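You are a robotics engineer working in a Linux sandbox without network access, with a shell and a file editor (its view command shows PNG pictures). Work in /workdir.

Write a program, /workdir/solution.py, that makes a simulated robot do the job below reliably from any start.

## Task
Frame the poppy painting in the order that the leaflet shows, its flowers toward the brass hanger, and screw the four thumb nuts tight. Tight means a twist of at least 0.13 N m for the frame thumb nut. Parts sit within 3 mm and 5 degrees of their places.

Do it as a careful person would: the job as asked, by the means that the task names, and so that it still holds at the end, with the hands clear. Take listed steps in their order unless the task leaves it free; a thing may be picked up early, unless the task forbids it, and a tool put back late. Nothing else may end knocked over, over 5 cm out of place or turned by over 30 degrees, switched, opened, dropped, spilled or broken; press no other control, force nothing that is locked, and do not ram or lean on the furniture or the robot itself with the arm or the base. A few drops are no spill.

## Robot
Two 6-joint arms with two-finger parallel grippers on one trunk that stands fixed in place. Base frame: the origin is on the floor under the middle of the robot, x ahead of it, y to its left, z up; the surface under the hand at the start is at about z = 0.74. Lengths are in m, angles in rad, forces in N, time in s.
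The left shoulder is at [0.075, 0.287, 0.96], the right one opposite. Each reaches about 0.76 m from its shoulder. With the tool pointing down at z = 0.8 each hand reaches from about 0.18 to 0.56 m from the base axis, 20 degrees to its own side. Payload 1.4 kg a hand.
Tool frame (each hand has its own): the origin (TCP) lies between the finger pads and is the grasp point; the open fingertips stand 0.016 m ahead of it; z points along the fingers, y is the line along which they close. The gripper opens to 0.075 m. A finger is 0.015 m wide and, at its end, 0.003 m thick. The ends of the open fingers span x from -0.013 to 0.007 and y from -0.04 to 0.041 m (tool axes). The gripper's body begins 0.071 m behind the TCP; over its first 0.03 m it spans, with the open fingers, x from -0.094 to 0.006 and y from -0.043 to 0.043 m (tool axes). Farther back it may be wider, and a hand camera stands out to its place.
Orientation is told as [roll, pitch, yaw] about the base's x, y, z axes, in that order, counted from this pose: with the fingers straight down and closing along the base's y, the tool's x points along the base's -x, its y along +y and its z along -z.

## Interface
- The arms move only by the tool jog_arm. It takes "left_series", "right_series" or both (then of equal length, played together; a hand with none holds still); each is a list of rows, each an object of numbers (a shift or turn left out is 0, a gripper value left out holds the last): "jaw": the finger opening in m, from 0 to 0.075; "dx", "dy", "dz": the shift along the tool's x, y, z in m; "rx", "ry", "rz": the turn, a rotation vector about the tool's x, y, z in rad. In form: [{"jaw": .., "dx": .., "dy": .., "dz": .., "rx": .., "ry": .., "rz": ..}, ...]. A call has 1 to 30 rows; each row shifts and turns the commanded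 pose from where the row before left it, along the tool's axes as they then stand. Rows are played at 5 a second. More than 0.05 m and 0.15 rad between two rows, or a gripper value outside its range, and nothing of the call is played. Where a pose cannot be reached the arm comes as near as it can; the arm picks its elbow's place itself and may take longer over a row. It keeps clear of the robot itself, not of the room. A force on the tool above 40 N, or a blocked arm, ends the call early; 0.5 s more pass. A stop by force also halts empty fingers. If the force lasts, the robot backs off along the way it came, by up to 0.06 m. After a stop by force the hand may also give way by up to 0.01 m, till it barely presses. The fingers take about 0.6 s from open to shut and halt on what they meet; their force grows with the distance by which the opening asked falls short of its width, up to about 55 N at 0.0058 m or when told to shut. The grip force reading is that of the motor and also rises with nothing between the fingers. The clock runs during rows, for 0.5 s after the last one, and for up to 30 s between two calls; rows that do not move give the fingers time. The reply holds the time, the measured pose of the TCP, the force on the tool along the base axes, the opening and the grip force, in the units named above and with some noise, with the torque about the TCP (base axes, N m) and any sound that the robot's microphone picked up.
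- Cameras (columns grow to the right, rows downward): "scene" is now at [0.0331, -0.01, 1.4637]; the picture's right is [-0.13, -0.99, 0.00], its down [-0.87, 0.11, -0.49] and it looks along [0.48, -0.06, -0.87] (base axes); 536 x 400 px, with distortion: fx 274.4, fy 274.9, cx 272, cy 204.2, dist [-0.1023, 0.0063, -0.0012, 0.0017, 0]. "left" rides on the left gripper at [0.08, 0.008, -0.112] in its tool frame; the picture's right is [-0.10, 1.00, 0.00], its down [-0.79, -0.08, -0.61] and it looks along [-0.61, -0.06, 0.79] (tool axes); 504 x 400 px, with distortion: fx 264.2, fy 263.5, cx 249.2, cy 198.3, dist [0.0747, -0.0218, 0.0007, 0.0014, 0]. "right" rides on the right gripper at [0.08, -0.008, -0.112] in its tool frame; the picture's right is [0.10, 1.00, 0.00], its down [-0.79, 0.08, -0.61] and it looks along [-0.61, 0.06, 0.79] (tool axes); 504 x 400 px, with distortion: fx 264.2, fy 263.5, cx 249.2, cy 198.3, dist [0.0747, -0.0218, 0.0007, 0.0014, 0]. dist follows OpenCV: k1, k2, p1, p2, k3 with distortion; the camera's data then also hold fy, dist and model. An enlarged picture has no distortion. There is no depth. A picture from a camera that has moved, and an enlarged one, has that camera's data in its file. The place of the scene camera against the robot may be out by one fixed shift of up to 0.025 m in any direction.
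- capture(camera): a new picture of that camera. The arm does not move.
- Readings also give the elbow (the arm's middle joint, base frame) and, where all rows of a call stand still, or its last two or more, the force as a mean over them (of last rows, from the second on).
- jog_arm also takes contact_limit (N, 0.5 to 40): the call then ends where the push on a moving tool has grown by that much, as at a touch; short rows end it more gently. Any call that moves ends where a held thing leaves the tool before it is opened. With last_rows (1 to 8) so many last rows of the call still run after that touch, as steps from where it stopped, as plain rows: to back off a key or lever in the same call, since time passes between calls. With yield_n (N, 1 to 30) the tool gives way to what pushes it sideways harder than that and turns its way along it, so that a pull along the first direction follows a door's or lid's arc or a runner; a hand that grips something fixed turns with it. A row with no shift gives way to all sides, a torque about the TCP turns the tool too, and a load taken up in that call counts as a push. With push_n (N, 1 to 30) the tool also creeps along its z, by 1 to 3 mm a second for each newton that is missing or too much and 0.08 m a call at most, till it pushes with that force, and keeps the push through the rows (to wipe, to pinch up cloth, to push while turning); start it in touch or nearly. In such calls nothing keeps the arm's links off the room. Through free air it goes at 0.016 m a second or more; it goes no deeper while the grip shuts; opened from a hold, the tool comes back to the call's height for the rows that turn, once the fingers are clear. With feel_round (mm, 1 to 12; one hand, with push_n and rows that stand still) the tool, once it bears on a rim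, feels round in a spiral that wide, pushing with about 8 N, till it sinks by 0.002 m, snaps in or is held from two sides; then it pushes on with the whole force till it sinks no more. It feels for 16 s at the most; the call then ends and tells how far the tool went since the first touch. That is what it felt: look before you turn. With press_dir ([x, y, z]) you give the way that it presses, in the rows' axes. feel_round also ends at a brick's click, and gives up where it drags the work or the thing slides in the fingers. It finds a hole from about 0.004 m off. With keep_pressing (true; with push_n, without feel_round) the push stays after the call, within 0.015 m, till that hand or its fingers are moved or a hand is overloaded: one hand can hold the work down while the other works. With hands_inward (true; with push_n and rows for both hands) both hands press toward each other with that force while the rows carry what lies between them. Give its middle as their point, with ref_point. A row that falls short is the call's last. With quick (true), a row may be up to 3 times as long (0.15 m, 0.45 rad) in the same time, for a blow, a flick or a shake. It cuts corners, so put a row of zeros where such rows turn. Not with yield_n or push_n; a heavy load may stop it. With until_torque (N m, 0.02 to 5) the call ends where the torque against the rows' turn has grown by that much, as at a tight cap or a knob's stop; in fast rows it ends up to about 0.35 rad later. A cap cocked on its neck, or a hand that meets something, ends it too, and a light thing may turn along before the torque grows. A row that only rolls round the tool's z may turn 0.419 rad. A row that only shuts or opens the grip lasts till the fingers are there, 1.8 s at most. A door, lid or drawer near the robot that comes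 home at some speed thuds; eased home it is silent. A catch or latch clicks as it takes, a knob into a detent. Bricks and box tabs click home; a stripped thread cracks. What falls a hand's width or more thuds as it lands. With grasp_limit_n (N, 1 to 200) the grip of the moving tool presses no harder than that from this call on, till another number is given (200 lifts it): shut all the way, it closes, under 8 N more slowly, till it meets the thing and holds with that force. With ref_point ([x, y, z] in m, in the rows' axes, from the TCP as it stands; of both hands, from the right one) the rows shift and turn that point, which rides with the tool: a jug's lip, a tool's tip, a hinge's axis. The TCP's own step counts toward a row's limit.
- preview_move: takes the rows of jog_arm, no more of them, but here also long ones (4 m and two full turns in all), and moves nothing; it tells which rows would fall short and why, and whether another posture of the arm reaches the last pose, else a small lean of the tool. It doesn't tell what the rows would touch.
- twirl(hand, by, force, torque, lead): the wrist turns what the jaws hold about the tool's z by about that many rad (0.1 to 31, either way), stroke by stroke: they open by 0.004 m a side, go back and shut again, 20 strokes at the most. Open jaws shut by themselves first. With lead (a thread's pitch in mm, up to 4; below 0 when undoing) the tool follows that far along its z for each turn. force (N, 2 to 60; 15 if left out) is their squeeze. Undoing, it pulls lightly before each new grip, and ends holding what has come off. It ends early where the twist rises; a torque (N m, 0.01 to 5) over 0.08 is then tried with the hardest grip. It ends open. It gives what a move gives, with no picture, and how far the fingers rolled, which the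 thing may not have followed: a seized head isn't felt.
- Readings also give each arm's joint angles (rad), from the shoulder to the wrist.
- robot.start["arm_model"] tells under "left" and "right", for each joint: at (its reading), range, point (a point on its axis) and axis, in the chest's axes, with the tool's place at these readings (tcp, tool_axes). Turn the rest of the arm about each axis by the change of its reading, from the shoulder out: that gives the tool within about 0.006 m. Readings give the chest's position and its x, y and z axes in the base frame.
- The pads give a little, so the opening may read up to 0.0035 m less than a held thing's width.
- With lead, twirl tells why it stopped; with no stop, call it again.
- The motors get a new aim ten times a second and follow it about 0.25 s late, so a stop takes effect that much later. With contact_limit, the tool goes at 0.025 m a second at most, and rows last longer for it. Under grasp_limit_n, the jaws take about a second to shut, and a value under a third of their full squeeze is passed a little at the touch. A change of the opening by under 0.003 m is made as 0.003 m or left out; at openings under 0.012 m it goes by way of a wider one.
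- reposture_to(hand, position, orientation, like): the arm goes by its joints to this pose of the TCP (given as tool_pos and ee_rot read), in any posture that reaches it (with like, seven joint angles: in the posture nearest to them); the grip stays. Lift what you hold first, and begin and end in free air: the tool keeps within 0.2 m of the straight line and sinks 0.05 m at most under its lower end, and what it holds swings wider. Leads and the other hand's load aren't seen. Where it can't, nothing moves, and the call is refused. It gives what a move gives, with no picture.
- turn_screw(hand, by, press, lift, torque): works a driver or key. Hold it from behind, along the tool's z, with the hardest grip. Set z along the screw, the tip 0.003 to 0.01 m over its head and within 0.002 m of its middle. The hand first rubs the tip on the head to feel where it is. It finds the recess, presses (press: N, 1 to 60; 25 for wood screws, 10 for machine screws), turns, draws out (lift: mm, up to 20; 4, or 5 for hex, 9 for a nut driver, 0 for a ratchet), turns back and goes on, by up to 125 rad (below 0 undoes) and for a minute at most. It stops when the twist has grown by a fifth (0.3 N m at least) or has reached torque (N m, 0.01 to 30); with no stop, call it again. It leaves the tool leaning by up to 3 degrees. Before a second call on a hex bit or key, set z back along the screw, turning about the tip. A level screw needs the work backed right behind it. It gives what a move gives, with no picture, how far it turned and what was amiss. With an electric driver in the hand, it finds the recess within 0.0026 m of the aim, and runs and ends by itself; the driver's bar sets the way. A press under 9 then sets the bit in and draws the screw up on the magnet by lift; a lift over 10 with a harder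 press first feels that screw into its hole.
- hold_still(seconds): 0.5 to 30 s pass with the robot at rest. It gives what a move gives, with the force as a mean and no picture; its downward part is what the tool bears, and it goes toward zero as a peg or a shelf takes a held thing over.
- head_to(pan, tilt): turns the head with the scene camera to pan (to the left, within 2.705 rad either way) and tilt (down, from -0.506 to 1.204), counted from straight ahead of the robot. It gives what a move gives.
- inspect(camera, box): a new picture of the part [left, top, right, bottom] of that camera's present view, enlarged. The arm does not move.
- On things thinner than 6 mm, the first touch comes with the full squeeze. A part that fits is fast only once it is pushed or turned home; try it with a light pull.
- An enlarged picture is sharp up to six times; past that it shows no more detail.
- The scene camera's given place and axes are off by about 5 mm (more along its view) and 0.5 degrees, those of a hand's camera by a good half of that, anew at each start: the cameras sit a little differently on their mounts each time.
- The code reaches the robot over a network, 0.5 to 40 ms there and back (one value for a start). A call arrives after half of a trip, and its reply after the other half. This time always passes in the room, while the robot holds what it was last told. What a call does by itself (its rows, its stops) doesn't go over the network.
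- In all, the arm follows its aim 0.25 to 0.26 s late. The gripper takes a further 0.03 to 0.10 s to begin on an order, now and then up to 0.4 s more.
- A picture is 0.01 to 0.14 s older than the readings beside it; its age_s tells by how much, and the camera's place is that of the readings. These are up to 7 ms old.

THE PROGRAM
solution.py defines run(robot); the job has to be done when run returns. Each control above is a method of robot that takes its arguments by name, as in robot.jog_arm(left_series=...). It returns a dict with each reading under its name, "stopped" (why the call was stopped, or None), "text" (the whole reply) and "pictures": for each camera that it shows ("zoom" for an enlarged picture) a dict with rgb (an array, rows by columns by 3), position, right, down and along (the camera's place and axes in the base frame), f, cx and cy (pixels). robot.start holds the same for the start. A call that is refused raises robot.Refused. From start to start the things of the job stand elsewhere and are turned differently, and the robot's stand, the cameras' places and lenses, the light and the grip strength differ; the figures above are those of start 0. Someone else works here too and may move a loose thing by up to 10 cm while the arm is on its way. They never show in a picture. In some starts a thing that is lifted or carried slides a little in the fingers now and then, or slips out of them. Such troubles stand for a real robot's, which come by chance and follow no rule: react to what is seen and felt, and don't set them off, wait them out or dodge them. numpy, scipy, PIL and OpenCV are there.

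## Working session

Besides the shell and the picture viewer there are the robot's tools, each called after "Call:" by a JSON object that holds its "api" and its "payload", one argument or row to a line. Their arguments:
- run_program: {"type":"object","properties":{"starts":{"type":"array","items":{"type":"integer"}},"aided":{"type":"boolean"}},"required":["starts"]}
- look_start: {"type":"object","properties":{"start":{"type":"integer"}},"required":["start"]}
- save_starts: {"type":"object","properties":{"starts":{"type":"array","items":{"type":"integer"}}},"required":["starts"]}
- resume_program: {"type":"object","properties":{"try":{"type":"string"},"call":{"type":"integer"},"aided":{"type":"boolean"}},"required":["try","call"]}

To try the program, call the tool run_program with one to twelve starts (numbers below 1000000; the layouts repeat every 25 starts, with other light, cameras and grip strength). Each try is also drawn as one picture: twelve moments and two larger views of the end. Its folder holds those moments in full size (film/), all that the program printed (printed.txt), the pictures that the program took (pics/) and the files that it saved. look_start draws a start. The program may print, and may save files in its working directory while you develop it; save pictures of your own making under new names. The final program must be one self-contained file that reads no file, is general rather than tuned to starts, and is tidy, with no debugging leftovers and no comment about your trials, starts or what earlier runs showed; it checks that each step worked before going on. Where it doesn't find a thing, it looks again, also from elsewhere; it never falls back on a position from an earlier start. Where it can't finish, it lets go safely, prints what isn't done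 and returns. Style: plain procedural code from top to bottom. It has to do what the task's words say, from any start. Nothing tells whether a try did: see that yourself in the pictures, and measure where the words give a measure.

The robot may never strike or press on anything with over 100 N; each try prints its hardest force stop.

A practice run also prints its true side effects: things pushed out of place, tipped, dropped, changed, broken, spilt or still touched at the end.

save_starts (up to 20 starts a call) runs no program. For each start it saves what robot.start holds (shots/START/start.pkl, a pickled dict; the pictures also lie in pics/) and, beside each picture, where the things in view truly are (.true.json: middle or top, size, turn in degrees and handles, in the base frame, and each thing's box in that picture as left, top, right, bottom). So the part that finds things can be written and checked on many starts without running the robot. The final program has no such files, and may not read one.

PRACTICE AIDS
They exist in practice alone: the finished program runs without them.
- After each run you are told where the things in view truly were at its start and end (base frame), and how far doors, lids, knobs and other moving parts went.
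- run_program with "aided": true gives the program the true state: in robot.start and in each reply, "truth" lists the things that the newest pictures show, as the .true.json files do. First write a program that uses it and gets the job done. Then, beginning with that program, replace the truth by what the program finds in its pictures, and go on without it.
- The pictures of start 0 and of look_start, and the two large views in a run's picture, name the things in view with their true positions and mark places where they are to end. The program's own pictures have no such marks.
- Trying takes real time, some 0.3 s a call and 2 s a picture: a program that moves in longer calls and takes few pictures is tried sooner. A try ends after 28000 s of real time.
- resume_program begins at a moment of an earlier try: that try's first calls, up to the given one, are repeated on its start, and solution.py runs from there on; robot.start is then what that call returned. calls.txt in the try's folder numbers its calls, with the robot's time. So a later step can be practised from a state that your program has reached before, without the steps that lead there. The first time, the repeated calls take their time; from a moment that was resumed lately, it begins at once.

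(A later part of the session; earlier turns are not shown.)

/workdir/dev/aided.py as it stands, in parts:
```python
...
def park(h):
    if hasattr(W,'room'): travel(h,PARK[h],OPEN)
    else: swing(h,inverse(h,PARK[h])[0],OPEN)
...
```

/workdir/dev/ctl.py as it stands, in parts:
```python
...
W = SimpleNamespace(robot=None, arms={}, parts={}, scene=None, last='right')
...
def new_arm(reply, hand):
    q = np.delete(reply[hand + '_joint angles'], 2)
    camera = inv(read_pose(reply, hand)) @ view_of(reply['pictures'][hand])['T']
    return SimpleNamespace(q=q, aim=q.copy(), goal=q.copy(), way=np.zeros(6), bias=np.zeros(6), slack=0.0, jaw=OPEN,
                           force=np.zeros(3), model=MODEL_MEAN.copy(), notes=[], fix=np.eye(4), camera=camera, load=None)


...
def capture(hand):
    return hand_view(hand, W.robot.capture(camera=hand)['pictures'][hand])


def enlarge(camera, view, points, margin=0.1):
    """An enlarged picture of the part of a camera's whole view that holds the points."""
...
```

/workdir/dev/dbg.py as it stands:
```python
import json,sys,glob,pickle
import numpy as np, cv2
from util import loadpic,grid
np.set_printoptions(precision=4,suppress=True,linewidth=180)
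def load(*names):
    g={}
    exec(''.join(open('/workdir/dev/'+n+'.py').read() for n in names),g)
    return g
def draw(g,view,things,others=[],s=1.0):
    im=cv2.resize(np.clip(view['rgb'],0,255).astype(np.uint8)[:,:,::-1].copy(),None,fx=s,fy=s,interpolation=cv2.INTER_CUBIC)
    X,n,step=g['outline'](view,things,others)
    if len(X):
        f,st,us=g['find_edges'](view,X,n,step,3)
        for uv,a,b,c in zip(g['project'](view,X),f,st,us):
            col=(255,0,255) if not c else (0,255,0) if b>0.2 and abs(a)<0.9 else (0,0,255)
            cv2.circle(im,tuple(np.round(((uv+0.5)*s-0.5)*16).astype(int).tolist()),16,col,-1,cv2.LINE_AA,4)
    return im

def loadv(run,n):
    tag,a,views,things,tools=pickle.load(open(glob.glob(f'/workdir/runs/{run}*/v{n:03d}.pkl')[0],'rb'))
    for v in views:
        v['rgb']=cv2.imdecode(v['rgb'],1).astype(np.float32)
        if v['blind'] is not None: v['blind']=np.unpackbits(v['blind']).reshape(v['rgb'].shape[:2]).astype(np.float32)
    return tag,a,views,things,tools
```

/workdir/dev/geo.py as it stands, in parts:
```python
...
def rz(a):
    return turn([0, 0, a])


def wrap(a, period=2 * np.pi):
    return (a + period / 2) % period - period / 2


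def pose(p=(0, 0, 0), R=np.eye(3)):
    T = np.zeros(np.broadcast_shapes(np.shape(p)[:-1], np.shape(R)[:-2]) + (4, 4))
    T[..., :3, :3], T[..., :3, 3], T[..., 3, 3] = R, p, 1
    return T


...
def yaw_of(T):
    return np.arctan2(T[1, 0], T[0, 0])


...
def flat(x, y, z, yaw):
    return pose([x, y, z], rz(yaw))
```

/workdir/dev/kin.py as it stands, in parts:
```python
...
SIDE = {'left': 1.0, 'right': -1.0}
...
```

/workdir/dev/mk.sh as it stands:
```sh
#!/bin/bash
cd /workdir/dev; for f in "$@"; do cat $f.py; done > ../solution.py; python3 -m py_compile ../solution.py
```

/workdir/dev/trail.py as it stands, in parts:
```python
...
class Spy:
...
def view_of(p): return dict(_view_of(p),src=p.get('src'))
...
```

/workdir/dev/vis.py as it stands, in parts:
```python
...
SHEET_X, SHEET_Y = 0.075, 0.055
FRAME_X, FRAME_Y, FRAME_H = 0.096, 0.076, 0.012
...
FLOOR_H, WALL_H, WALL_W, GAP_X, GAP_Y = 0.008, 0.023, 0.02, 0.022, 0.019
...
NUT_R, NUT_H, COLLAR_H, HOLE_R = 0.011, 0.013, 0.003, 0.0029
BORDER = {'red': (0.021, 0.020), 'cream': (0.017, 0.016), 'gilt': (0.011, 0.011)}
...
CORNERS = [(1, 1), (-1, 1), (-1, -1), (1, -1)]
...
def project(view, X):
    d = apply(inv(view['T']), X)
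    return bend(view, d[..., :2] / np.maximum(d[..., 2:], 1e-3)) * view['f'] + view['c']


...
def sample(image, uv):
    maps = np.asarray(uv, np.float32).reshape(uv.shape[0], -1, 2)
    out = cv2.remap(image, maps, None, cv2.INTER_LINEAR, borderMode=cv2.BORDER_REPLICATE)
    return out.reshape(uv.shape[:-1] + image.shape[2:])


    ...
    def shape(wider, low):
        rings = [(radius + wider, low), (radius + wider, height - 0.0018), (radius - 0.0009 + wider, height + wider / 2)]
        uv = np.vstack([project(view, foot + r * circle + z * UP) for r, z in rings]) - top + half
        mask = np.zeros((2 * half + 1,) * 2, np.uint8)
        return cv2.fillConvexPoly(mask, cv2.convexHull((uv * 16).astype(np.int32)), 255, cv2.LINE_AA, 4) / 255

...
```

View /tmp/a.png

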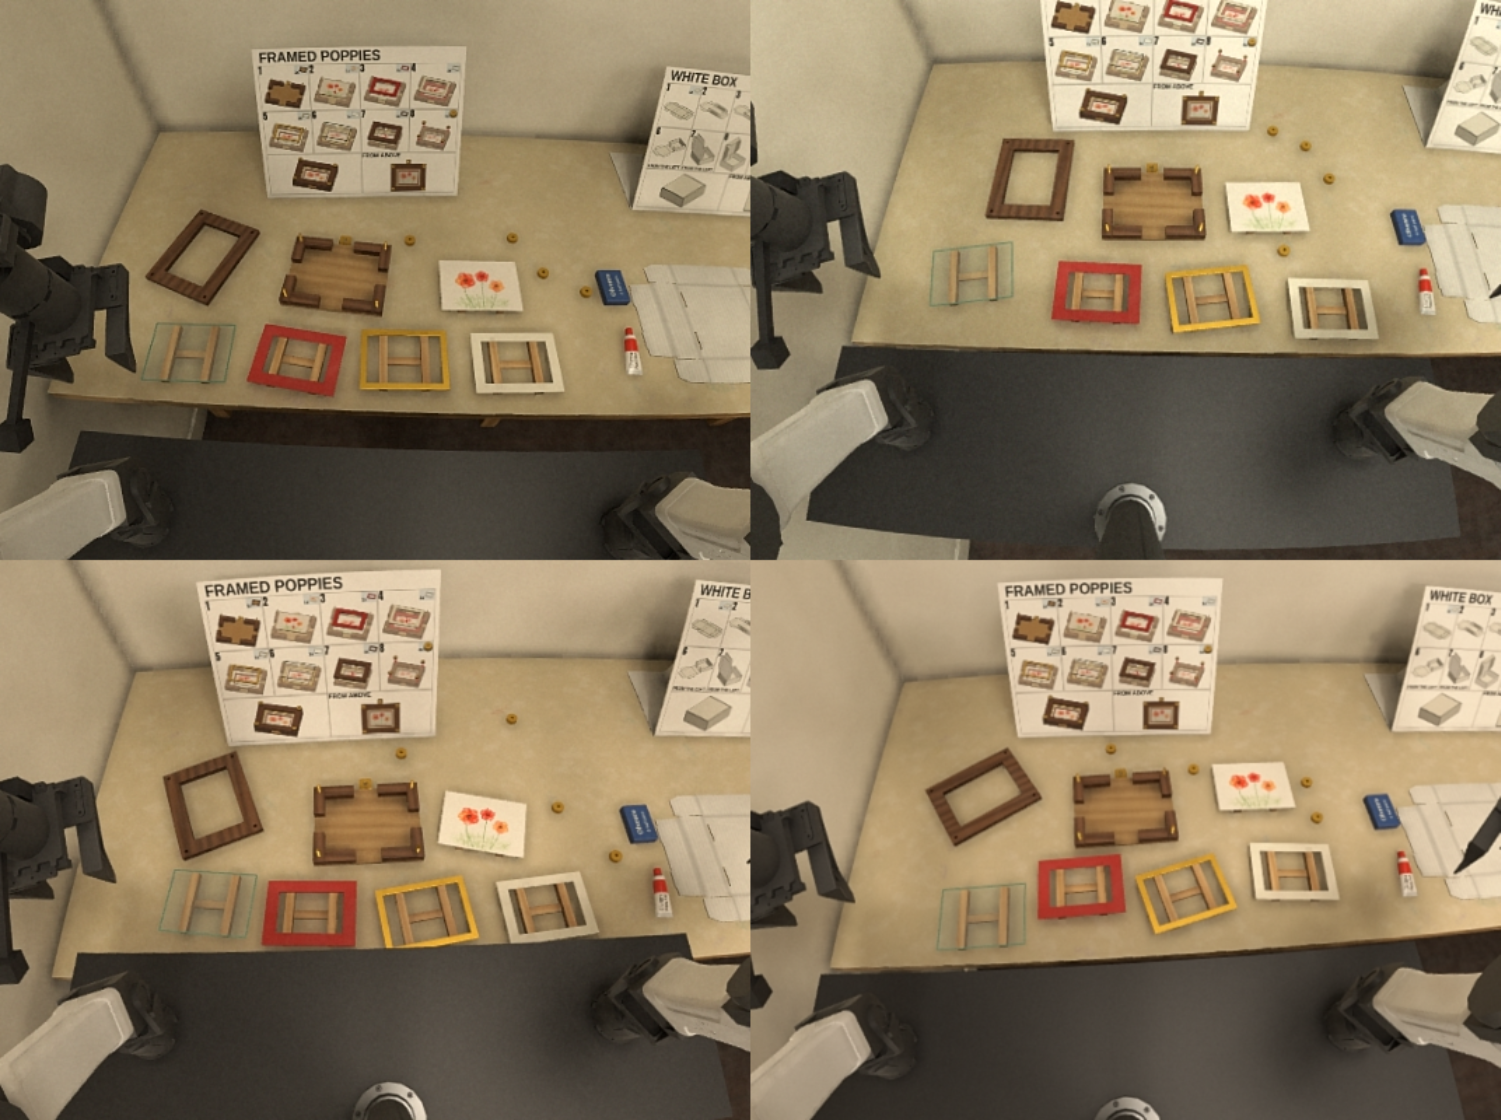

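```bash
cd /workdir/dev && cat > exp22.py <<'EOF'
def run(robot):
    W.robot=robot=Spy(robot)
    W.arms={h:new_arm(robot.start,h) for h in SIDE}
    for h in SIDE: park(h)
    robot.head_to(pan=-0.1,tilt=1.04)
    r=robot.capture(camera='scene'); W.scene=view_of(r['pictures']['scene'])
    vs=[enlarge('scene',W.scene,np.array([[x+.18*i,y+.19*j,.75] for i,j in CORNERS]),0) for x in (0.34,0.66) for y in (0.29,-0.08,-0.45)]
    pickle.dump(dict(truth=r['truth'],views=[dict(v,rgb=v['rgb'].astype(np.uint8)) for v in [W.scene]+vs]),open('survey.pkl','wb'))
EOF
./mk.sh geo kin vis ctl plan act lay nut trail aided exp22
```

```text
(no output)
```

Call:
{"api": "run_program", "payload": {
  "starts": [52,57,60,61,65,66,69,70,71,73],
  "aided": true
}}

```text
start 52: the program ran to its end; ended at 6 s after 10 calls; force stops 0; side effects: none; picture: runs/031_start52/film.png
truly, at the start (base frame, m): frame back middle [0.482, -0.035, 0.763], turned 86.0 degrees; poppy painting middle [0.473, -0.277, 0.755], turned -102.0 degrees; red window mount middle [0.279, 0.032, 0.755], turned -96.0 degrees; cream window mount middle [0.317, -0.359, 0.755], turned -97.0 degrees; gilt slip middle [0.284, -0.179, 0.755], turned -87.0 degrees; acrylic pane middle [0.308, 0.219, 0.755], turned -71.0 degrees; walnut frame middle [0.496, 0.201, 0.746], turned -77.0 degrees; frame thumb nut middle [0.567, -0.397, 0.746], turned -64.0 degrees; frame thumb nut middle [0.22, -0.294, 0.746], turned -68.0 degrees; frame thumb nut middle [0.596, -0.232, 0.746], turned -95.0 degrees; frame thumb nut middle [0.454, -0.494, 0.746], turned 6.0 degrees; sheet rest middle [0.279, 0.032, 0.747], turned -96.0 degrees; sheet rest middle [0.284, -0.179, 0.747], turned -87.0 degrees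; sheet rest middle [0.317, -0.359, 0.747], turned -97.0 degrees; sheet rest middle [0.473, -0.277, 0.747], turned -102.0 degrees; sheet rest middle [0.308, 0.219, 0.747], turned -71.0 degrees
truly, at the end (base frame, m): frame back middle [0.482, -0.035, 0.763], turned 86.0 degrees; poppy painting middle [0.473, -0.277, 0.755], turned -102.0 degrees; red window mount middle [0.279, 0.032, 0.755], turned -96.0 degrees; cream window mount middle [0.317, -0.359, 0.755], turned -97.0 degrees; gilt slip middle [0.284, -0.179, 0.755], turned -87.0 degrees; acrylic pane middle [0.308, 0.219, 0.755], turned -71.0 degrees; walnut frame middle [0.496, 0.201, 0.746], turned -77.0 degrees; frame thumb nut middle [0.567, -0.397, 0.746], turned -64.0 degrees; frame thumb nut middle [0.22, -0.294, 0.746], turned -68.0 degrees; frame thumb nut middle [0.596, -0.232, 0.746], turned -95.0 degrees; frame thumb nut middle [0.454, -0.494, 0.746], turned 6.0 degrees; sheet rest middle [0.317, -0.359, 0.747], turned -97.0 degrees; sheet rest middle [0.308, 0.219, 0.747], turned -71.0 degrees; red tube middle [0.313, -0.589, 0.748], turned -5.0 degrees; white box right front ear middle [0.278, -0.702, 0.741], turned to -0.0 degrees (shut 90.0, open 0.0); white box inner wall middle [0.383, -0.65, 0.741], turned to -0.0 degrees (shut 90.0, open 0.0)
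truly, parts that move: white box inner wall turns from 90 (shut) to 0 (open) degrees: -0 at the start, -0 to -0 on the way, -0 at the end; white box right front ear turns from 90 (shut) to 0 (open) degrees: -0 at the start, -0 to -0 on the way, -0 at the end

start 57: the program ran to its end; ended at 6 s after 10 calls; force stops 0; side effects: none; picture: runs/031_start57/film.png
truly, at the start (base frame, m): frame back middle [0.609, 0.085, 0.763], turned 78.0 degrees; poppy painting middle [0.649, -0.157, 0.755], turned -88.0 degrees; red window mount middle [0.431, 0.12, 0.755], turned -89.0 degrees; cream window mount middle [0.403, -0.257, 0.755], turned -90.0 degrees; gilt slip middle [0.392, -0.058, 0.755], turned -100.0 degrees; acrylic pane middle [0.434, 0.346, 0.755], turned -92.0 degrees; walnut frame middle [0.635, 0.349, 0.746], turned -124.0 degrees; frame thumb nut middle [0.747, -0.304, 0.746], turned -11.0 degrees; frame thumb nut middle [0.318, -0.287, 0.746], turned 138.0 degrees; frame thumb nut middle [0.559, -0.42, 0.746], turned -168.0 degrees; frame thumb nut middle [0.523, -0.254, 0.746], turned 37.0 degrees; red tube middle [0.413, -0.488, 0.748], turned -5.0 degrees; white box right front ear middle [0.378, -0.601, 0.741], turned to -0.0 degrees (shut 90.0, open 0.0); sheet rest middle [0.434, 0.346, 0.747], turned -92.0 degrees; sheet rest middle [0.403, -0.257, 0.747], turned -90.0 degrees; white box inner wall middle [0.483, -0.549, 0.741], turned to -0.0 degrees (shut 90.0, open 0.0)
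truly, at the end (base frame, m): frame back middle [0.609, 0.085, 0.763], turned 78.0 degrees; poppy painting middle [0.649, -0.157, 0.755], turned -88.0 degrees; red window mount middle [0.431, 0.12, 0.755], turned -89.0 degrees; cream window mount middle [0.403, -0.257, 0.755], turned -90.0 degrees; gilt slip middle [0.392, -0.058, 0.755], turned -100.0 degrees; acrylic pane middle [0.434, 0.346, 0.755], turned -92.0 degrees; walnut frame middle [0.635, 0.349, 0.746], turned -124.0 degrees; frame thumb nut middle [0.747, -0.304, 0.746], turned -11.0 degrees; frame thumb nut middle [0.318, -0.287, 0.746], turned 138.0 degrees; frame thumb nut middle [0.559, -0.42, 0.746], turned -168.0 degrees; frame thumb nut middle [0.523, -0.254, 0.746], turned 37.0 degrees; red tube middle [0.413, -0.488, 0.748], turned -5.0 degrees; sheet rest middle [0.434, 0.346, 0.747], turned -92.0 degrees; white box right front ear middle [0.378, -0.601, 0.741], turned to -0.0 degrees (shut 90.0, open 0.0); sheet rest middle [0.403, -0.257, 0.747], turned -90.0 degrees; white box inner wall middle [0.483, -0.549, 0.741], turned to -0.0 degrees (shut 90.0, open 0.0)
truly, parts that move: white box right front ear turns from 90 (shut) to 0 (open) degrees: -0 at the start, -0 to -0 on the way, -0 at the end; white box inner wall turns from 90 (shut) to 0 (open) degrees: -0 at the start, -0 to -0 on the way, -0 at the end

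start 60: the program ran to its end; ended at 7 s after 10 calls; force stops 0; side effects: none; picture: runs/031_start60/film.png
truly, at the start (base frame, m): frame back middle [0.572, -0.03, 0.763], turned 162.0 degrees; poppy painting middle [0.545, -0.256, 0.755], turned -90.0 degrees; red window mount middle [0.34, 0.059, 0.755], turned -89.0 degrees; cream window mount middle [0.35, -0.312, 0.755], turned -91.0 degrees; gilt slip middle [0.344, -0.11, 0.755], turned -90.0 degrees; acrylic pane middle [0.364, 0.269, 0.755], turned -96.0 degrees; walnut frame middle [0.571, 0.246, 0.746], turned 95.0 degrees; frame thumb nut middle [0.561, -0.399, 0.746], turned 94.0 degrees; frame thumb nut middle [0.458, -0.253, 0.746], turned -176.0 degrees; frame thumb nut middle [0.512, -0.399, 0.746], turned 110.0 degrees; frame thumb nut middle [0.662, -0.184, 0.746], turned -172.0 degrees; sheet rest middle [0.34, 0.059, 0.747], turned -89.0 degrees; sheet rest middle [0.344, -0.11, 0.747], turned -90.0 degrees; red tube middle [0.363, -0.539, 0.748], turned -5.0 degrees; sheet rest middle [0.364, 0.269, 0.747], turned -96.0 degrees; sheet rest middle [0.35, -0.312, 0.747], turned -91.0 degrees
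truly, at the end (base frame, m): frame back middle [0.572, -0.03, 0.763], turned 162.0 degrees; poppy painting middle [0.545, -0.256, 0.755], turned -90.0 degrees; red window mount middle [0.34, 0.059, 0.755], turned -89.0 degrees; cream window mount middle [0.35, -0.312, 0.755], turned -91.0 degrees; gilt slip middle [0.344, -0.11, 0.755], turned -90.0 degrees; acrylic pane middle [0.364, 0.269, 0.755], turned -96.0 degrees; walnut frame middle [0.571, 0.246, 0.746], turned 95.0 degrees; frame thumb nut middle [0.561, -0.399, 0.746], turned 94.0 degrees; frame thumb nut middle [0.458, -0.253, 0.746], turned -176.0 degrees; frame thumb nut middle [0.512, -0.399, 0.746], turned 110.0 degrees; frame thumb nut middle [0.662, -0.184, 0.746], turned -172.0 degrees; sheet rest middle [0.364, 0.269, 0.747], turned -96.0 degrees; red tube middle [0.363, -0.539, 0.748], turned -5.0 degrees; sheet rest middle [0.35, -0.312, 0.747], turned -91.0 degrees; white box right front ear middle [0.328, -0.652, 0.741], turned to -0.0 degrees (shut 90.0, open 0.0); white box inner wall middle [0.433, -0.6, 0.741], turned to -0.0 degrees (shut 90.0, open 0.0)
truly, parts that move: white box right front ear turns from 90 (shut) to 0 (open) degrees: -0 at the start, -0 to -0 on the way, -0 at the end; white box inner wall turns from 90 (shut) to 0 (open) degrees: -0 at the start, -0 to -0 on the way, -0 at the end

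start 61: the program ran to its end; ended at 7 s after 10 calls; force stops 0; side effects: none; picture: runs/031_start61/film.png
truly, at the start (base frame, m): frame back middle [0.591, -0.024, 0.763], turned 172.0 degrees; poppy painting middle [0.59, -0.314, 0.755], turned -96.0 degrees; red window mount middle [0.407, 0.052, 0.755], turned -91.0 degrees; cream window mount middle [0.393, -0.369, 0.755], turned -89.0 degrees; gilt slip middle [0.396, -0.176, 0.755], turned -85.0 degrees; acrylic pane middle [0.412, 0.225, 0.755], turned -89.0 degrees; walnut frame middle [0.591, 0.281, 0.746], turned -76.0 degrees; frame thumb nut middle [0.497, -0.369, 0.746], turned 129.0 degrees; frame thumb nut middle [0.514, -0.444, 0.746], turned -167.0 degrees; frame thumb nut middle [0.574, -0.2, 0.746], turned -55.0 degrees; frame thumb nut middle [0.71, -0.526, 0.746], turned -31.0 degrees; sheet rest middle [0.407, 0.052, 0.747], turned -91.0 degrees; sheet rest middle [0.396, -0.176, 0.747], turned -85.0 degrees; sheet rest middle [0.412, 0.225, 0.747], turned -89.0 degrees; sheet rest middle [0.393, -0.369, 0.747], turned -89.0 degrees; sheet rest middle [0.59, -0.314, 0.747], turned -96.0 degrees
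truly, at the end (base frame, m): frame back middle [0.591, -0.024, 0.763], turned 172.0 degrees; poppy painting middle [0.59, -0.314, 0.755], turned -96.0 degrees; red window mount middle [0.407, 0.052, 0.755], turned -91.0 degrees; cream window mount middle [0.393, -0.369, 0.755], turned -89.0 degrees; gilt slip middle [0.396, -0.176, 0.755], turned -85.0 degrees; acrylic pane middle [0.412, 0.225, 0.755], turned -89.0 degrees; walnut frame middle [0.591, 0.281, 0.746], turned -76.0 degrees; frame thumb nut middle [0.497, -0.369, 0.746], turned 129.0 degrees; frame thumb nut middle [0.514, -0.444, 0.746], turned -167.0 degrees; frame thumb nut middle [0.574, -0.2, 0.746], turned -55.0 degrees; frame thumb nut middle [0.71, -0.526, 0.746], turned -31.0 degrees; sheet rest middle [0.393, -0.369, 0.747], turned -89.0 degrees; sheet rest middle [0.412, 0.225, 0.747], turned -89.0 degrees; red tube middle [0.413, -0.589, 0.748], turned -5.0 degrees; white box right front ear middle [0.378, -0.702, 0.741], turned to -0.0 degrees (shut 90.0, open 0.0); sheet rest middle [0.396, -0.176, 0.747], turned -85.0 degrees
truly, parts that move: white box right front ear turns from 90 (shut) to 0 (open) degrees: -0 at the start, -0 to -0 on the way, -0 at the end

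start 65: the program ran to its end; ended at 7 s after 10 calls; force stops 0; side effects: none; picture: runs/031_start65/film.png
truly, at the start (base frame, m): frame back middle [0.598, 0.085, 0.763], turned -163.0 degrees; poppy painting middle [0.607, -0.149, 0.755], turned -95.0 degrees; red window mount middle [0.398, 0.147, 0.755], turned -93.0 degrees; cream window mount middle [0.39, -0.215, 0.755], turned -90.0 degrees; gilt slip middle [0.389, -0.038, 0.755], turned -92.0 degrees; acrylic pane middle [0.397, 0.347, 0.755], turned -96.0 degrees; walnut frame middle [0.585, 0.339, 0.746], turned 168.0 degrees; frame thumb nut middle [0.545, -0.287, 0.746], turned 178.0 degrees; frame thumb nut middle [0.496, -0.266, 0.746], turned -81.0 degrees; frame thumb nut middle [0.479, -0.224, 0.746], turned 160.0 degrees; frame thumb nut middle [0.569, -0.356, 0.746], turned -139.0 degrees; sheet rest middle [0.39, -0.215, 0.747], turned -90.0 degrees; sheet rest middle [0.398, 0.147, 0.747], turned -93.0 degrees; sheet rest middle [0.389, -0.038, 0.747], turned -92.0 degrees; sheet rest middle [0.397, 0.347, 0.747], turned -96.0 degrees; red tube middle [0.413, -0.439, 0.748], turned -5.0 degrees
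truly, at the end (base frame, m): frame back middle [0.598, 0.085, 0.763], turned -163.0 degrees; poppy painting middle [0.607, -0.149, 0.755], turned -95.0 degrees; red window mount middle [0.398, 0.147, 0.755], turned -93.0 degrees; cream window mount middle [0.39, -0.215, 0.755], turned -90.0 degrees; gilt slip middle [0.389, -0.038, 0.755], turned -92.0 degrees; acrylic pane middle [0.397, 0.347, 0.755], turned -96.0 degrees; walnut frame middle [0.585, 0.339, 0.746], turned 168.0 degrees; frame thumb nut middle [0.545, -0.287, 0.746], turned 178.0 degrees; frame thumb nut middle [0.496, -0.266, 0.746], turned -81.0 degrees; frame thumb nut middle [0.479, -0.224, 0.746], turned 160.0 degrees; frame thumb nut middle [0.569, -0.356, 0.746], turned -139.0 degrees; sheet rest middle [0.397, 0.347, 0.747], turned -96.0 degrees; white box right front ear middle [0.378, -0.552, 0.741], turned to -0.0 degrees (shut 90.0, open 0.0); red tube middle [0.413, -0.439, 0.748], turned -5.0 degrees; white box right side middle [0.377, -0.654, 0.741], turned to -0.0 degrees (shut 90.0, open 0.0); sheet rest middle [0.398, 0.147, 0.747], turned -93.0 degrees
truly, parts that move: white box right front ear turns from 90 (shut) to 0 (open) degrees: -0 at the start, -0 to -0 on the way, -0 at the end; white box right side turns from 90 (shut) to 0 (open) degrees: -0 at the start, -0 to -0 on the way, -0 at the end

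start 66: the program ran to its end; ended at 7 s after 10 calls; force stops 0; side effects: none; picture: runs/031_start66/film.png
truly, at the start (base frame, m): frame back middle [0.508, -0.016, 0.763], turned -18.0 degrees; poppy painting middle [0.509, -0.302, 0.755], turned -97.0 degrees; red window mount middle [0.273, -0.003, 0.755], turned -90.0 degrees; cream window mount middle [0.295, -0.373, 0.755], turned -83.0 degrees; gilt slip middle [0.313, -0.182, 0.755], turned -86.0 degrees; acrylic pane middle [0.296, 0.239, 0.755], turned -84.0 degrees; walnut frame middle [0.57, 0.279, 0.746], turned 28.0 degrees; frame thumb nut middle [0.415, -0.424, 0.746], turned -48.0 degrees; frame thumb nut middle [0.413, -0.311, 0.746], turned 157.0 degrees; frame thumb nut middle [0.471, -0.515, 0.746], turned 107.0 degrees; frame thumb nut middle [0.448, -0.471, 0.746], turned 119.0 degrees; sheet rest middle [0.273, -0.003, 0.747], turned -90.0 degrees; sheet rest middle [0.313, -0.182, 0.747], turned -86.0 degrees; sheet rest middle [0.295, -0.373, 0.747], turned -83.0 degrees; sheet rest middle [0.509, -0.302, 0.747], turned -97.0 degrees; sheet rest middle [0.296, 0.239, 0.747], turned -84.0 degrees
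truly, at the end (base frame, m): frame back middle [0.508, -0.016, 0.763], turned -18.0 degrees; poppy painting middle [0.509, -0.302, 0.755], turned -97.0 degrees; red window mount middle [0.273, -0.003, 0.755], turned -90.0 degrees; cream window mount middle [0.295, -0.373, 0.755], turned -83.0 degrees; gilt slip middle [0.313, -0.182, 0.755], turned -86.0 degrees; acrylic pane middle [0.296, 0.239, 0.755], turned -84.0 degrees; walnut frame middle [0.57, 0.279, 0.746], turned 28.0 degrees; frame thumb nut middle [0.415, -0.424, 0.746], turned -48.0 degrees; frame thumb nut middle [0.413, -0.311, 0.746], turned 157.0 degrees; frame thumb nut middle [0.471, -0.515, 0.746], turned 107.0 degrees; frame thumb nut middle [0.448, -0.471, 0.746], turned 119.0 degrees; sheet rest middle [0.296, 0.239, 0.747], turned -84.0 degrees; sheet rest middle [0.295, -0.373, 0.747], turned -83.0 degrees; red tube middle [0.313, -0.589, 0.748], turned -5.0 degrees; white box right front ear middle [0.278, -0.702, 0.741], turned to -0.0 degrees (shut 90.0, open 0.0); white box inner wall middle [0.383, -0.65, 0.741], turned to -0.0 degrees (shut 90.0, open 0.0)
truly, parts that move: white box inner wall turns from 90 (shut) to 0 (open) degrees: -0 at the start, -0 to -0 on the way, -0 at the end; white box right front ear turns from 90 (shut) to 0 (open) degrees: -0 at the start, -0 to -0 on the way, -0 at the end

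start 69: the program ran to its end; ended at 6 s after 10 calls; force stops 0; side effects: none; picture: runs/031_start69/film.png
truly, at the start (base frame, m): frame back middle [0.544, 0.075, 0.763], turned 112.0 degrees; poppy painting middle [0.551, -0.175, 0.755], turned -58.0 degrees; red window mount middle [0.324, 0.187, 0.755], turned -90.0 degrees; cream window mount middle [0.387, -0.214, 0.755], turned -95.0 degrees; gilt slip middle [0.34, -0.031, 0.755], turned -90.0 degrees; acrylic pane middle [0.345, 0.36, 0.755], turned -90.0 degrees; walnut frame middle [0.57, 0.382, 0.746], turned 67.0 degrees; frame thumb nut middle [0.282, -0.223, 0.746], turned 32.0 degrees; frame thumb nut middle [0.767, -0.294, 0.746], turned -76.0 degrees; frame thumb nut middle [0.574, -0.349, 0.746], turned 27.0 degrees; frame thumb nut middle [0.419, -0.356, 0.746], turned -97.0 degrees; sheet rest middle [0.324, 0.187, 0.747], turned -90.0 degrees; sheet rest middle [0.34, -0.031, 0.747], turned -90.0 degrees; red tube middle [0.363, -0.439, 0.748], turned -5.0 degrees; white box right front ear middle [0.328, -0.552, 0.741], turned to -0.0 degrees (shut 90.0, open 0.0); sheet rest middle [0.345, 0.36, 0.747], turned -90.0 degrees
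truly, at the end (base frame, m): frame back middle [0.544, 0.075, 0.763], turned 112.0 degrees; poppy painting middle [0.551, -0.175, 0.755], turned -58.0 degrees; red window mount middle [0.324, 0.187, 0.755], turned -90.0 degrees; cream window mount middle [0.387, -0.214, 0.755], turned -95.0 degrees; gilt slip middle [0.34, -0.031, 0.755], turned -90.0 degrees; acrylic pane middle [0.345, 0.36, 0.755], turned -90.0 degrees; walnut frame middle [0.57, 0.382, 0.746], turned 67.0 degrees; frame thumb nut middle [0.282, -0.223, 0.746], turned 32.0 degrees; frame thumb nut middle [0.767, -0.294, 0.746], turned -76.0 degrees; frame thumb nut middle [0.574, -0.349, 0.746], turned 27.0 degrees; frame thumb nut middle [0.419, -0.356, 0.746], turned -97.0 degrees; sheet rest middle [0.345, 0.36, 0.747], turned -90.0 degrees; white box right front ear middle [0.328, -0.552, 0.741], turned to -0.0 degrees (shut 90.0, open 0.0); red tube middle [0.363, -0.439, 0.748], turned -5.0 degrees; sheet rest middle [0.324, 0.187, 0.747], turned -90.0 degrees; white box right side middle [0.327, -0.654, 0.741], turned to -0.0 degrees (shut 90.0, open 0.0)
truly, parts that move: white box right front ear turns from 90 (shut) to 0 (open) degrees: -0 at the start, -0 to -0 on the way, -0 at the end; white box inner wall turns from 90 (shut) to 0 (open) degrees: -0 at the start, -0 to -0 on the way, -0 at the end; white box right side turns from 90 (shut) to 0 (open) degrees: -0 at the start, -0 to -0 on the way, -0 at the end

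start 70: the program ran to its end; ended at 6 s after 10 calls; force stops 0; side effects: none; picture: runs/031_start70/film.png
truly, at the start (base frame, m): frame back middle [0.517, 0.093, 0.763], turned -92.0 degrees; poppy painting middle [0.594, -0.108, 0.755], turned -99.0 degrees; red window mount middle [0.328, 0.163, 0.755], turned -89.0 degrees; cream window mount middle [0.341, -0.207, 0.755], turned -96.0 degrees; gilt slip middle [0.339, -0.02, 0.755], turned -92.0 degrees; acrylic pane middle [0.438, 0.34, 0.755], turned -83.0 degrees; walnut frame middle [0.666, 0.378, 0.746], turned -131.0 degrees; frame thumb nut middle [0.456, -0.105, 0.746], turned 3.0 degrees; frame thumb nut middle [0.536, -0.245, 0.746], turned 107.0 degrees; frame thumb nut middle [0.527, -0.329, 0.746], turned 127.0 degrees; frame thumb nut middle [0.601, -0.289, 0.746], turned -20.0 degrees; red tube middle [0.363, -0.439, 0.748], turned -5.0 degrees; sheet rest middle [0.328, 0.163, 0.747], turned -89.0 degrees; white box right front ear middle [0.328, -0.552, 0.741], turned to -0.0 degrees (shut 90.0, open 0.0); white box inner wall middle [0.433, -0.5, 0.741], turned to -0.0 degrees (shut 90.0, open 0.0); white box wall top middle [0.433, -0.526, 0.741], turned to -0.0 degrees (shut 90.0, open 0.0)
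truly, at the end (base frame, m): frame back middle [0.517, 0.093, 0.763], turned -92.0 degrees; poppy painting middle [0.594, -0.108, 0.755], turned -99.0 degrees; red window mount middle [0.328, 0.163, 0.755], turned -89.0 degrees; cream window mount middle [0.341, -0.207, 0.755], turned -96.0 degrees; gilt slip middle [0.339, -0.02, 0.755], turned -92.0 degrees; acrylic pane middle [0.438, 0.34, 0.755], turned -83.0 degrees; walnut frame middle [0.666, 0.378, 0.746], turned -131.0 degrees; frame thumb nut middle [0.456, -0.105, 0.746], turned 3.0 degrees; frame thumb nut middle [0.536, -0.245, 0.746], turned 107.0 degrees; frame thumb nut middle [0.527, -0.329, 0.746], turned 127.0 degrees; frame thumb nut middle [0.601, -0.289, 0.746], turned -20.0 degrees; white box right front ear middle [0.328, -0.552, 0.741], turned to -0.0 degrees (shut 90.0, open 0.0); red tube middle [0.363, -0.439, 0.748], turned -5.0 degrees; white box right side middle [0.327, -0.654, 0.741], turned to -0.0 degrees (shut 90.0, open 0.0); sheet rest middle [0.328, 0.163, 0.747], turned -89.0 degrees; sheet rest middle [0.438, 0.34, 0.747], turned -83.0 degrees
truly, parts that move: white box right front ear turns from 90 (shut) to 0 (open) degrees: -0 at the start, -0 to -0 on the way, -0 at the end; white box inner wall turns from 90 (shut) to 0 (open) degrees: -0 at the start, -0 to -0 on the way, -0 at the end; white box wall top turns from 90 (shut) to 0 (open) degrees: -0 at the start, -0 to -0 on the way, -0 at the end; white box front wall turns from 90 (shut) to 0 (open) degrees: -0 at the start, -0 to -0 on the way, -0 at the end; white box right side turns from 90 (shut) to 0 (open) degrees: -0 at the start, -0 to -0 on the way, -0 at the end

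start 71: the program ran to its end; ended at 7 s after 10 calls; force stops 0; side effects: none; picture: runs/031_start71/film.png
truly, at the start (base frame, m): frame back middle [0.426, 0.019, 0.763], turned -89.0 degrees; poppy painting middle [0.405, -0.189, 0.755], turned -103.0 degrees; red window mount middle [0.249, 0.116, 0.755], turned -92.0 degrees; cream window mount middle [0.244, -0.275, 0.755], turned -85.0 degrees; gilt slip middle [0.241, -0.073, 0.755], turned -81.0 degrees; acrylic pane middle [0.271, 0.288, 0.755], turned -95.0 degrees; walnut frame middle [0.472, 0.314, 0.746], turned 21.0 degrees; frame thumb nut middle [0.438, -0.337, 0.746], turned -154.0 degrees; frame thumb nut middle [0.57, -0.051, 0.746], turned -82.0 degrees; frame thumb nut middle [0.334, -0.422, 0.746], turned 151.0 degrees; sheet rest middle [0.241, -0.073, 0.747], turned -81.0 degrees; sheet rest middle [0.405, -0.189, 0.747], turned -103.0 degrees; sheet rest middle [0.244, -0.275, 0.747], turned -85.0 degrees; sheet rest middle [0.249, 0.116, 0.747], turned -92.0 degrees; sheet rest middle [0.271, 0.288, 0.747], turned -95.0 degrees; red tube middle [0.263, -0.489, 0.748], turned -5.0 degrees
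truly, at the end (base frame, m): frame back middle [0.426, 0.019, 0.763], turned -89.0 degrees; poppy painting middle [0.405, -0.189, 0.755], turned -103.0 degrees; red window mount middle [0.249, 0.116, 0.755], turned -92.0 degrees; cream window mount middle [0.244, -0.275, 0.755], turned -85.0 degrees; gilt slip middle [0.241, -0.073, 0.755], turned -81.0 degrees; acrylic pane middle [0.271, 0.288, 0.755], turned -95.0 degrees; walnut frame middle [0.472, 0.314, 0.746], turned 21.0 degrees; frame thumb nut middle [0.438, -0.337, 0.746], turned -154.0 degrees; frame thumb nut middle [0.57, -0.051, 0.746], turned -82.0 degrees; frame thumb nut middle [0.653, -0.285, 0.746], turned -125.0 degrees; frame thumb nut middle [0.334, -0.422, 0.746], turned 151.0 degrees; red tube middle [0.263, -0.489, 0.748], turned -5.0 degrees; sheet rest middle [0.271, 0.288, 0.747], turned -95.0 degrees; white box right front ear middle [0.228, -0.602, 0.741], turned to -0.0 degrees (shut 90.0, open 0.0); white box inner wall middle [0.333, -0.55, 0.741], turned to -0.0 degrees (shut 90.0, open 0.0); white box wall top middle [0.333, -0.576, 0.741], turned to -0.0 degrees (shut 90.0, open 0.0)
truly, parts that move: white box inner wall turns from 90 (shut) to 0 (open) degrees: -0 at the start, -0 to -0 on the way, -0 at the end; white box wall top turns from 90 (shut) to 0 (open) degrees: -0 at the start, -0 to -0 on the way, -0 at the end; white box front wall turns from 90 (shut) to 0 (open) degrees: -0 at the start, -0 to -0 on the way, -0 at the end; white box right front ear turns from 90 (shut) to 0 (open) degrees: -0 at the start, -0 to -0 on the way, -0 at the end

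start 73: the program ran to its end; ended at 6 s after 10 calls; force stops 0; side effects: none; picture: runs/031_start73/film.png
truly, at the start (base frame, m): frame back middle [0.456, 0.14, 0.763], turned 65.0 degrees; poppy painting middle [0.423, -0.092, 0.755], turned -80.0 degrees; red window mount middle [0.242, 0.196, 0.755], turned -88.0 degrees; cream window mount middle [0.231, -0.189, 0.755], turned -93.0 degrees; gilt slip middle [0.253, -0.006, 0.755], turned -81.0 degrees; acrylic pane middle [0.242, 0.402, 0.755], turned -94.0 degrees; walnut frame middle [0.452, 0.457, 0.746], turned -155.0 degrees; frame thumb nut middle [0.476, -0.23, 0.746], turned -65.0 degrees; frame thumb nut middle [0.422, -0.241, 0.746], turned 58.0 degrees; frame thumb nut middle [0.561, -0.175, 0.746], turned 87.0 degrees; frame thumb nut middle [0.548, -0.047, 0.746], turned 166.0 degrees; red tube middle [0.263, -0.389, 0.748], turned -5.0 degrees; white box inner wall middle [0.333, -0.45, 0.741], turned to -0.0 degrees (shut 90.0, open 0.0); white box wall top middle [0.333, -0.476, 0.741], turned to -0.0 degrees (shut 90.0, open 0.0); blue tin middle [0.398, -0.385, 0.749], turned 2.0 degrees; sheet rest middle [0.242, 0.196, 0.747], turned -88.0 degrees
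truly, at the end (base frame, m): frame back middle [0.456, 0.14, 0.763], turned 65.0 degrees; poppy painting middle [0.423, -0.092, 0.755], turned -80.0 degrees; red window mount middle [0.242, 0.196, 0.755], turned -88.0 degrees; cream window mount middle [0.231, -0.189, 0.755], turned -93.0 degrees; gilt slip middle [0.253, -0.006, 0.755], turned -81.0 degrees; acrylic pane middle [0.242, 0.402, 0.755], turned -94.0 degrees; walnut frame middle [0.452, 0.457, 0.746], turned -155.0 degrees; frame thumb nut middle [0.476, -0.23, 0.746], turned -65.0 degrees; frame thumb nut middle [0.422, -0.241, 0.746], turned 58.0 degrees; frame thumb nut middle [0.561, -0.175, 0.746], turned 87.0 degrees; frame thumb nut middle [0.548, -0.047, 0.746], turned 166.0 degrees; sheet rest middle [0.242, 0.402, 0.747], turned -94.0 degrees; white box right front ear middle [0.228, -0.502, 0.741], turned to -0.0 degrees (shut 90.0, open 0.0); red tube middle [0.263, -0.389, 0.748], turned -5.0 degrees; sheet rest middle [0.242, 0.196, 0.747], turned -88.0 degrees; white box right side middle [0.228, -0.603, 0.741], turned to -0.0 degrees (shut 90.0, open 0.0)
truly, parts that move: white box inner wall turns from 90 (shut) to 0 (open) degrees: -0 at the start, -0 to -0 on the way, -0 at the end; white box wall top turns from 90 (shut) to 0 (open) degrees: -0 at the start, -0 to -0 on the way, -0 at the end; white box front wall turns from 90 (shut) to 0 (open) degrees: -0 at the start, -0 to -0 on the way, -0 at the end; white box right front ear turns from 90 (shut) to 0 (open) degrees: -0 at the start, -0 to -0 on the way, -0 at the end; white box right side turns from 90 (shut) to 0 (open) degrees: -0 at the start, -0 to -0 on the way, -0 at the end
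```

```bash
cd /workdir/dev && cat > find.py <<'EOF'

# ---------------------------------------------------------------- finding the parts on the table

CELL = 0.002
GRID = np.stack(np.meshgrid(np.arange(0.13, 0.9, CELL), np.arange(-0.66, 0.62, CELL), indexing='ij'), -1)


def ramp(value, low, high):
    return np.clip((value - low) / (high - low), 0, 1).astype(np.float32)


def from_above(views, z):
    """The table seen from above at a height: the log of each cell's colour over the bare table's."""
    X = np.dstack([GRID, np.full(GRID.shape[:2], z)])
    image, best = np.zeros(X.shape, np.float32), np.zeros(X.shape[:2])
    for view in views:
        uv, size = project(view, X), np.array(view['rgb'].shape[1::-1])
        merit = view['f'][0] * np.clip(np.minimum(uv, size - 1 - uv).min(-1), 0, 30)
        image = np.where((merit > best)[..., None], sample(cv2.GaussianBlur(view['rgb'], (0, 0), 0.6), uv), image)
        best = np.maximum(best, merit)
    image = np.log(image + 4)
    x, y = GRID[..., 0] - 0.5, GRID[..., 1]
    waves = np.stack([1 + 0 * x, x, y, x * x, x * y, y * y], -1)
    middle = (np.abs(x) < 0.25) & (np.abs(y) < 0.42)
    table = np.median(image[middle], 0)
    for limit in (0.25, 0.16, 0.12):
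        change = image - table
        bare = (np.abs(change.mean(-1)) < limit) & (np.ptp(change, axis=-1) < limit) & (np.abs(y) < 0.55) & (x < 0.35)
        table = waves @ np.linalg.lstsq(waves[bare][::7], image[bare][::7], rcond=None)[0]
    return (image - table).astype(np.float32)


def evidence(image):
    """How much each cell looks like each material, from 0 to 1."""
    r, g, b = np.moveaxis(image, -1, 0)
    green = g - r - cv2.medianBlur(g - r, 5)
    return {'red': ramp(r - g, 0.55, 0.85), 'yellow': ramp(g - b, 0.45, 0.8), 'blue': ramp(b - r, 0.8, 1.2),
            'white': ramp(b, 0.1, 0.25) * ramp(b - r, 0.02, 0.12),
            'walnut': ramp(-g, 0.45, 0.75) * ramp(r - g, 0.05, 0.2) * ramp(g - r, -0.8, -0.6),
            'green': ramp(green, 0.02, 0.1) * ramp(g - r, 0.02, 0.1)}


def cells_in(T, cells=GRID):
    """The sizes of the x and the y of cells, in a part's axes."""
    return np.moveaxis(np.abs((cells - T[:2, 3]) @ T[:2, :2]), -1, 0)


def pattern(kind, yaw):
    """Weights that sum a part's material where it should be, less where it should not."""
    half = int((0.03 if kind == 'nut' else 0.135) / CELL)
    x, y = cells_in(pose(R=rz(yaw)), (np.stack(np.mgrid[-half:half + 1, -half:half + 1], -1)) * CELL)
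    large = kind in ('frame', 'back')
    depth = np.minimum((FRAME_X if large else SHEET_X) - x, (FRAME_Y if large else SHEET_Y) - y)
    width = {'frame': 0.028, 'back': WALL_W, 'pane': 0.003, 'painting': 0.02}.get(kind) or BORDER.get(kind, [1])[0]
    if kind == 'nut':
        depth = NUT_R - np.hypot(x, y)
    on = (depth > -0.001) & (depth < width)
    outside, inside = (depth < -0.004) & (depth > -0.012), (depth > width + 0.004) & (depth < width + 0.018)
    if kind == 'back':
        gaps = (x < GAP_X) | (y < GAP_Y)
        on, inside = on & ~gaps, (depth > 0) & ((x < GAP_X - 0.005) | (y < GAP_Y - 0.005)) & (depth < width)
    if kind == 'painting':
        on, inside = depth > 0, inside & False
    return (on / on.sum() - 0.7 * outside / outside.sum() - 0.7 * inside / max(inside.sum(), 1)).astype(np.float32)


def covered(T, half_x, half_y):
    x, y = cells_in(T)
    return (x < half_x) & (y < half_y)


MATERIAL = {'frame': 'walnut', 'back': 'walnut', 'red': 'red', 'gilt': 'yellow', 'cream': 'white', 'painting': 'white',
            'pane': 'green', 'nut': 'yellow'}


def spot(kind, maps, z, allowed=True):
    """The pose at which a part's pattern fits best, and how well, from 0 to 1."""
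    best = (0.0, pose())
    for yaw in [0.0] if kind == 'nut' else np.radians(np.arange(0, 180, 2 if kind == 'pane' else 4)):
        score = cv2.filter2D(maps[MATERIAL[kind]], -1, pattern(kind, yaw), borderType=cv2.BORDER_CONSTANT) * allowed
        k = np.unravel_index(score.argmax(), score.shape)
        if score[k] > best[0]:
            best = (score[k], flat(*GRID[k], z, yaw))
    return best


def upright(kind, T, maps, image):
    """The pose turned so that its y points to the hanger or the flowers, and how clearly that shows."""
    if kind == 'back':
        tabs = [maps['yellow'][covered(T @ pose([0, s * (FRAME_Y + 0.014), 0]), 0.014, 0.014)].mean() for s in (1, -1)]
        lead = (tabs[0] - tabs[1]) / 0.15
    else:
        inside = covered(T, SHEET_X - 0.008, SHEET_Y - 0.008)
        r, g, b = (image[inside] - np.median(image[inside], 0)).T
        y = (GRID[inside] - T[:2, 3]) @ T[:2, 1]
        lead = np.subtract(*[np.average(y, weights=w + 1e-6) for w in (ramp(r - g, 0.2, 0.5), ramp(g - (r + b) / 2, 0.03, 0.1) * (g > r))]) / 0.008
    return T @ flat(0, 0, 0, np.pi * (lead < 0)), abs(lead)
EOF
cat > t16.py <<'EOF'
from dbg import *
import time
g=load('geo','kin','vis','find'); globals().update(g)
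KIND={'frame back':'back','poppy painting':'painting','red window mount':'red','cream window mount':'cream','gilt slip':'gilt','acrylic pane':'pane','walnut frame':'frame','frame thumb nut':'nut'}
def data(f):
    d=pickle.load(open(f,'rb')); vs=[dict(v,rgb=v['rgb'].astype(np.float32)) for v in d['views']]
    return vs,d['truth']
if __name__=='__main__':
  ims=[]
  for f in sorted(glob.glob('/workdir/runs/031_*/survey.pkl')):
    vs,tr=data(f); t0=time.time(); im=from_above(vs,0.757); maps=evidence(im); out=f[-14:-11]
    for kind in ('frame','back','red','gilt','cream','painting','pane'):
        s,T=spot(kind,maps,0.754,GRID[...,0]<0.75); t=[t for t in tr if KIND.get(t['name'])==kind][0]
        c=np.array(t['centre'][:2])-(0.012*rz(np.radians(t['yaw']))[:2,1] if kind=='back' else 0); lead=0
        if kind in('back','painting'): T,lead=upright(kind,T,maps,im)
        dy=np.degrees(wrap(yaw_of(T)-np.radians(t['yaw']),2*np.pi if lead else np.pi))
        out+=f' {kind[:4]} {s:.2f} {(T[0,3]-c[0])*1000:.0f},{(T[1,3]-c[1])*1000:.0f},{dy:.0f}'+(f' L{lead:.1f}' if lead else '')
    print(out,'%.0fs'%(time.time()-t0))
    pic=np.clip(np.exp(im)*[165,148,104],0,255); ev=np.dstack([maps['red']+maps['yellow']+.5*maps['walnut']+.6*maps['white'],maps['yellow']+maps['green']+.25*maps['walnut']+.6*maps['white'],maps['blue']+.6*maps['white']])*255
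    ims.append(np.hstack([pic[::-1,::-1,::-1],np.clip(ev,0,255)[::-1,::-1,::-1]]).astype(np.uint8))
  cv2.imwrite('/tmp/a.png',np.vstack([ims[k] for k in (1,8,9)]))
EOF
python3 t16.py
```

```text
t52 fram 0.91 16,9,1 back 0.73 22,4,-2 L2.8 red 0.90 15,6,0 gilt 0.72 16,-3,-1 crea 0.76 19,-9,1 pain 0.82 25,-7,2 L5.8 pane 0.40 16,11,-1 5s
t57 fram 0.95 -13,-1,0 back 0.79 -9,5,-2 L2.6 red 0.88 -7,4,1 gilt 0.75 -6,2,0 crea 0.89 -5,3,2 pain 0.83 -5,3,-0 L5.7 pane 0.75 -6,4,0 5s
t60 fram 0.94 -7,12,1 back 0.80 -2,11,-2 L3.3 red 0.91 -6,11,1 gilt 0.74 -6,8,-2 crea 0.88 -8,6,-1 pain 0.81 -1,4,-2 L5.6 pane 0.56 -4,17,0 5s
t61 fram 0.93 -5,-3,0 back 0.82 3,0,0 L2.9 red 0.87 5,0,-1 gilt 0.73 4,-2,1 crea 0.87 7,-3,1 pain 0.78 8,-2,0 L5.7 pane 0.75 4,1,1 5s
t65 fram 0.94 17,9,0 back 0.77 18,4,-1 L3.2 red 0.88 18,9,-3 gilt 0.76 15,4,0 crea 0.89 14,-1,-2 pain 0.81 21,-1,-1 L5.6 pane 0.48 19,13,0 5s
t66 fram 0.95 -6,5,0 back 0.84 2,5,-2 L1.9 red 0.88 -1,5,2 gilt 0.73 -1,4,2 crea 0.63 1,1,-1 pain 0.82 1,2,1 L5.7 pane 0.72 0,9,0 5s
t69 fram 0.96 -12,2,1 back 0.85 -1,5,0 L3.0 red 0.86 -4,3,2 gilt 0.75 -2,3,2 crea 0.90 1,0,-1 pain 0.81 5,1,2 L5.7 pane 0.69 -5,6,2 5s
t70 fram 0.92 -10,4,-1 back 0.83 -5,7,0 L2.8 red 0.89 -6,7,1 gilt 0.76 -5,4,0 crea 0.90 -3,-1,0 pain 0.79 0,2,-1 L5.7 pane 0.69 -6,10,1 5s
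t71 fram 0.94 4,2,-1 back 0.83 4,1,1 L3.1 red 0.91 3,4,0 gilt 0.72 1,1,-3 crea 0.77 0,-3,1 pain 0.84 3,-5,-1 L5.7 pane 0.64 5,8,-1 5s
t73 fram 0.76 -4,-7,-1 back 0.81 3,-7,-1 L2.5 red 0.91 -2,-6,0 gilt 0.78 -1,-8,1 crea 0.69 1,-13,1 pain 0.84 3,-10,0 L5.7 pane 0.68 -2,-2,0 5s
```

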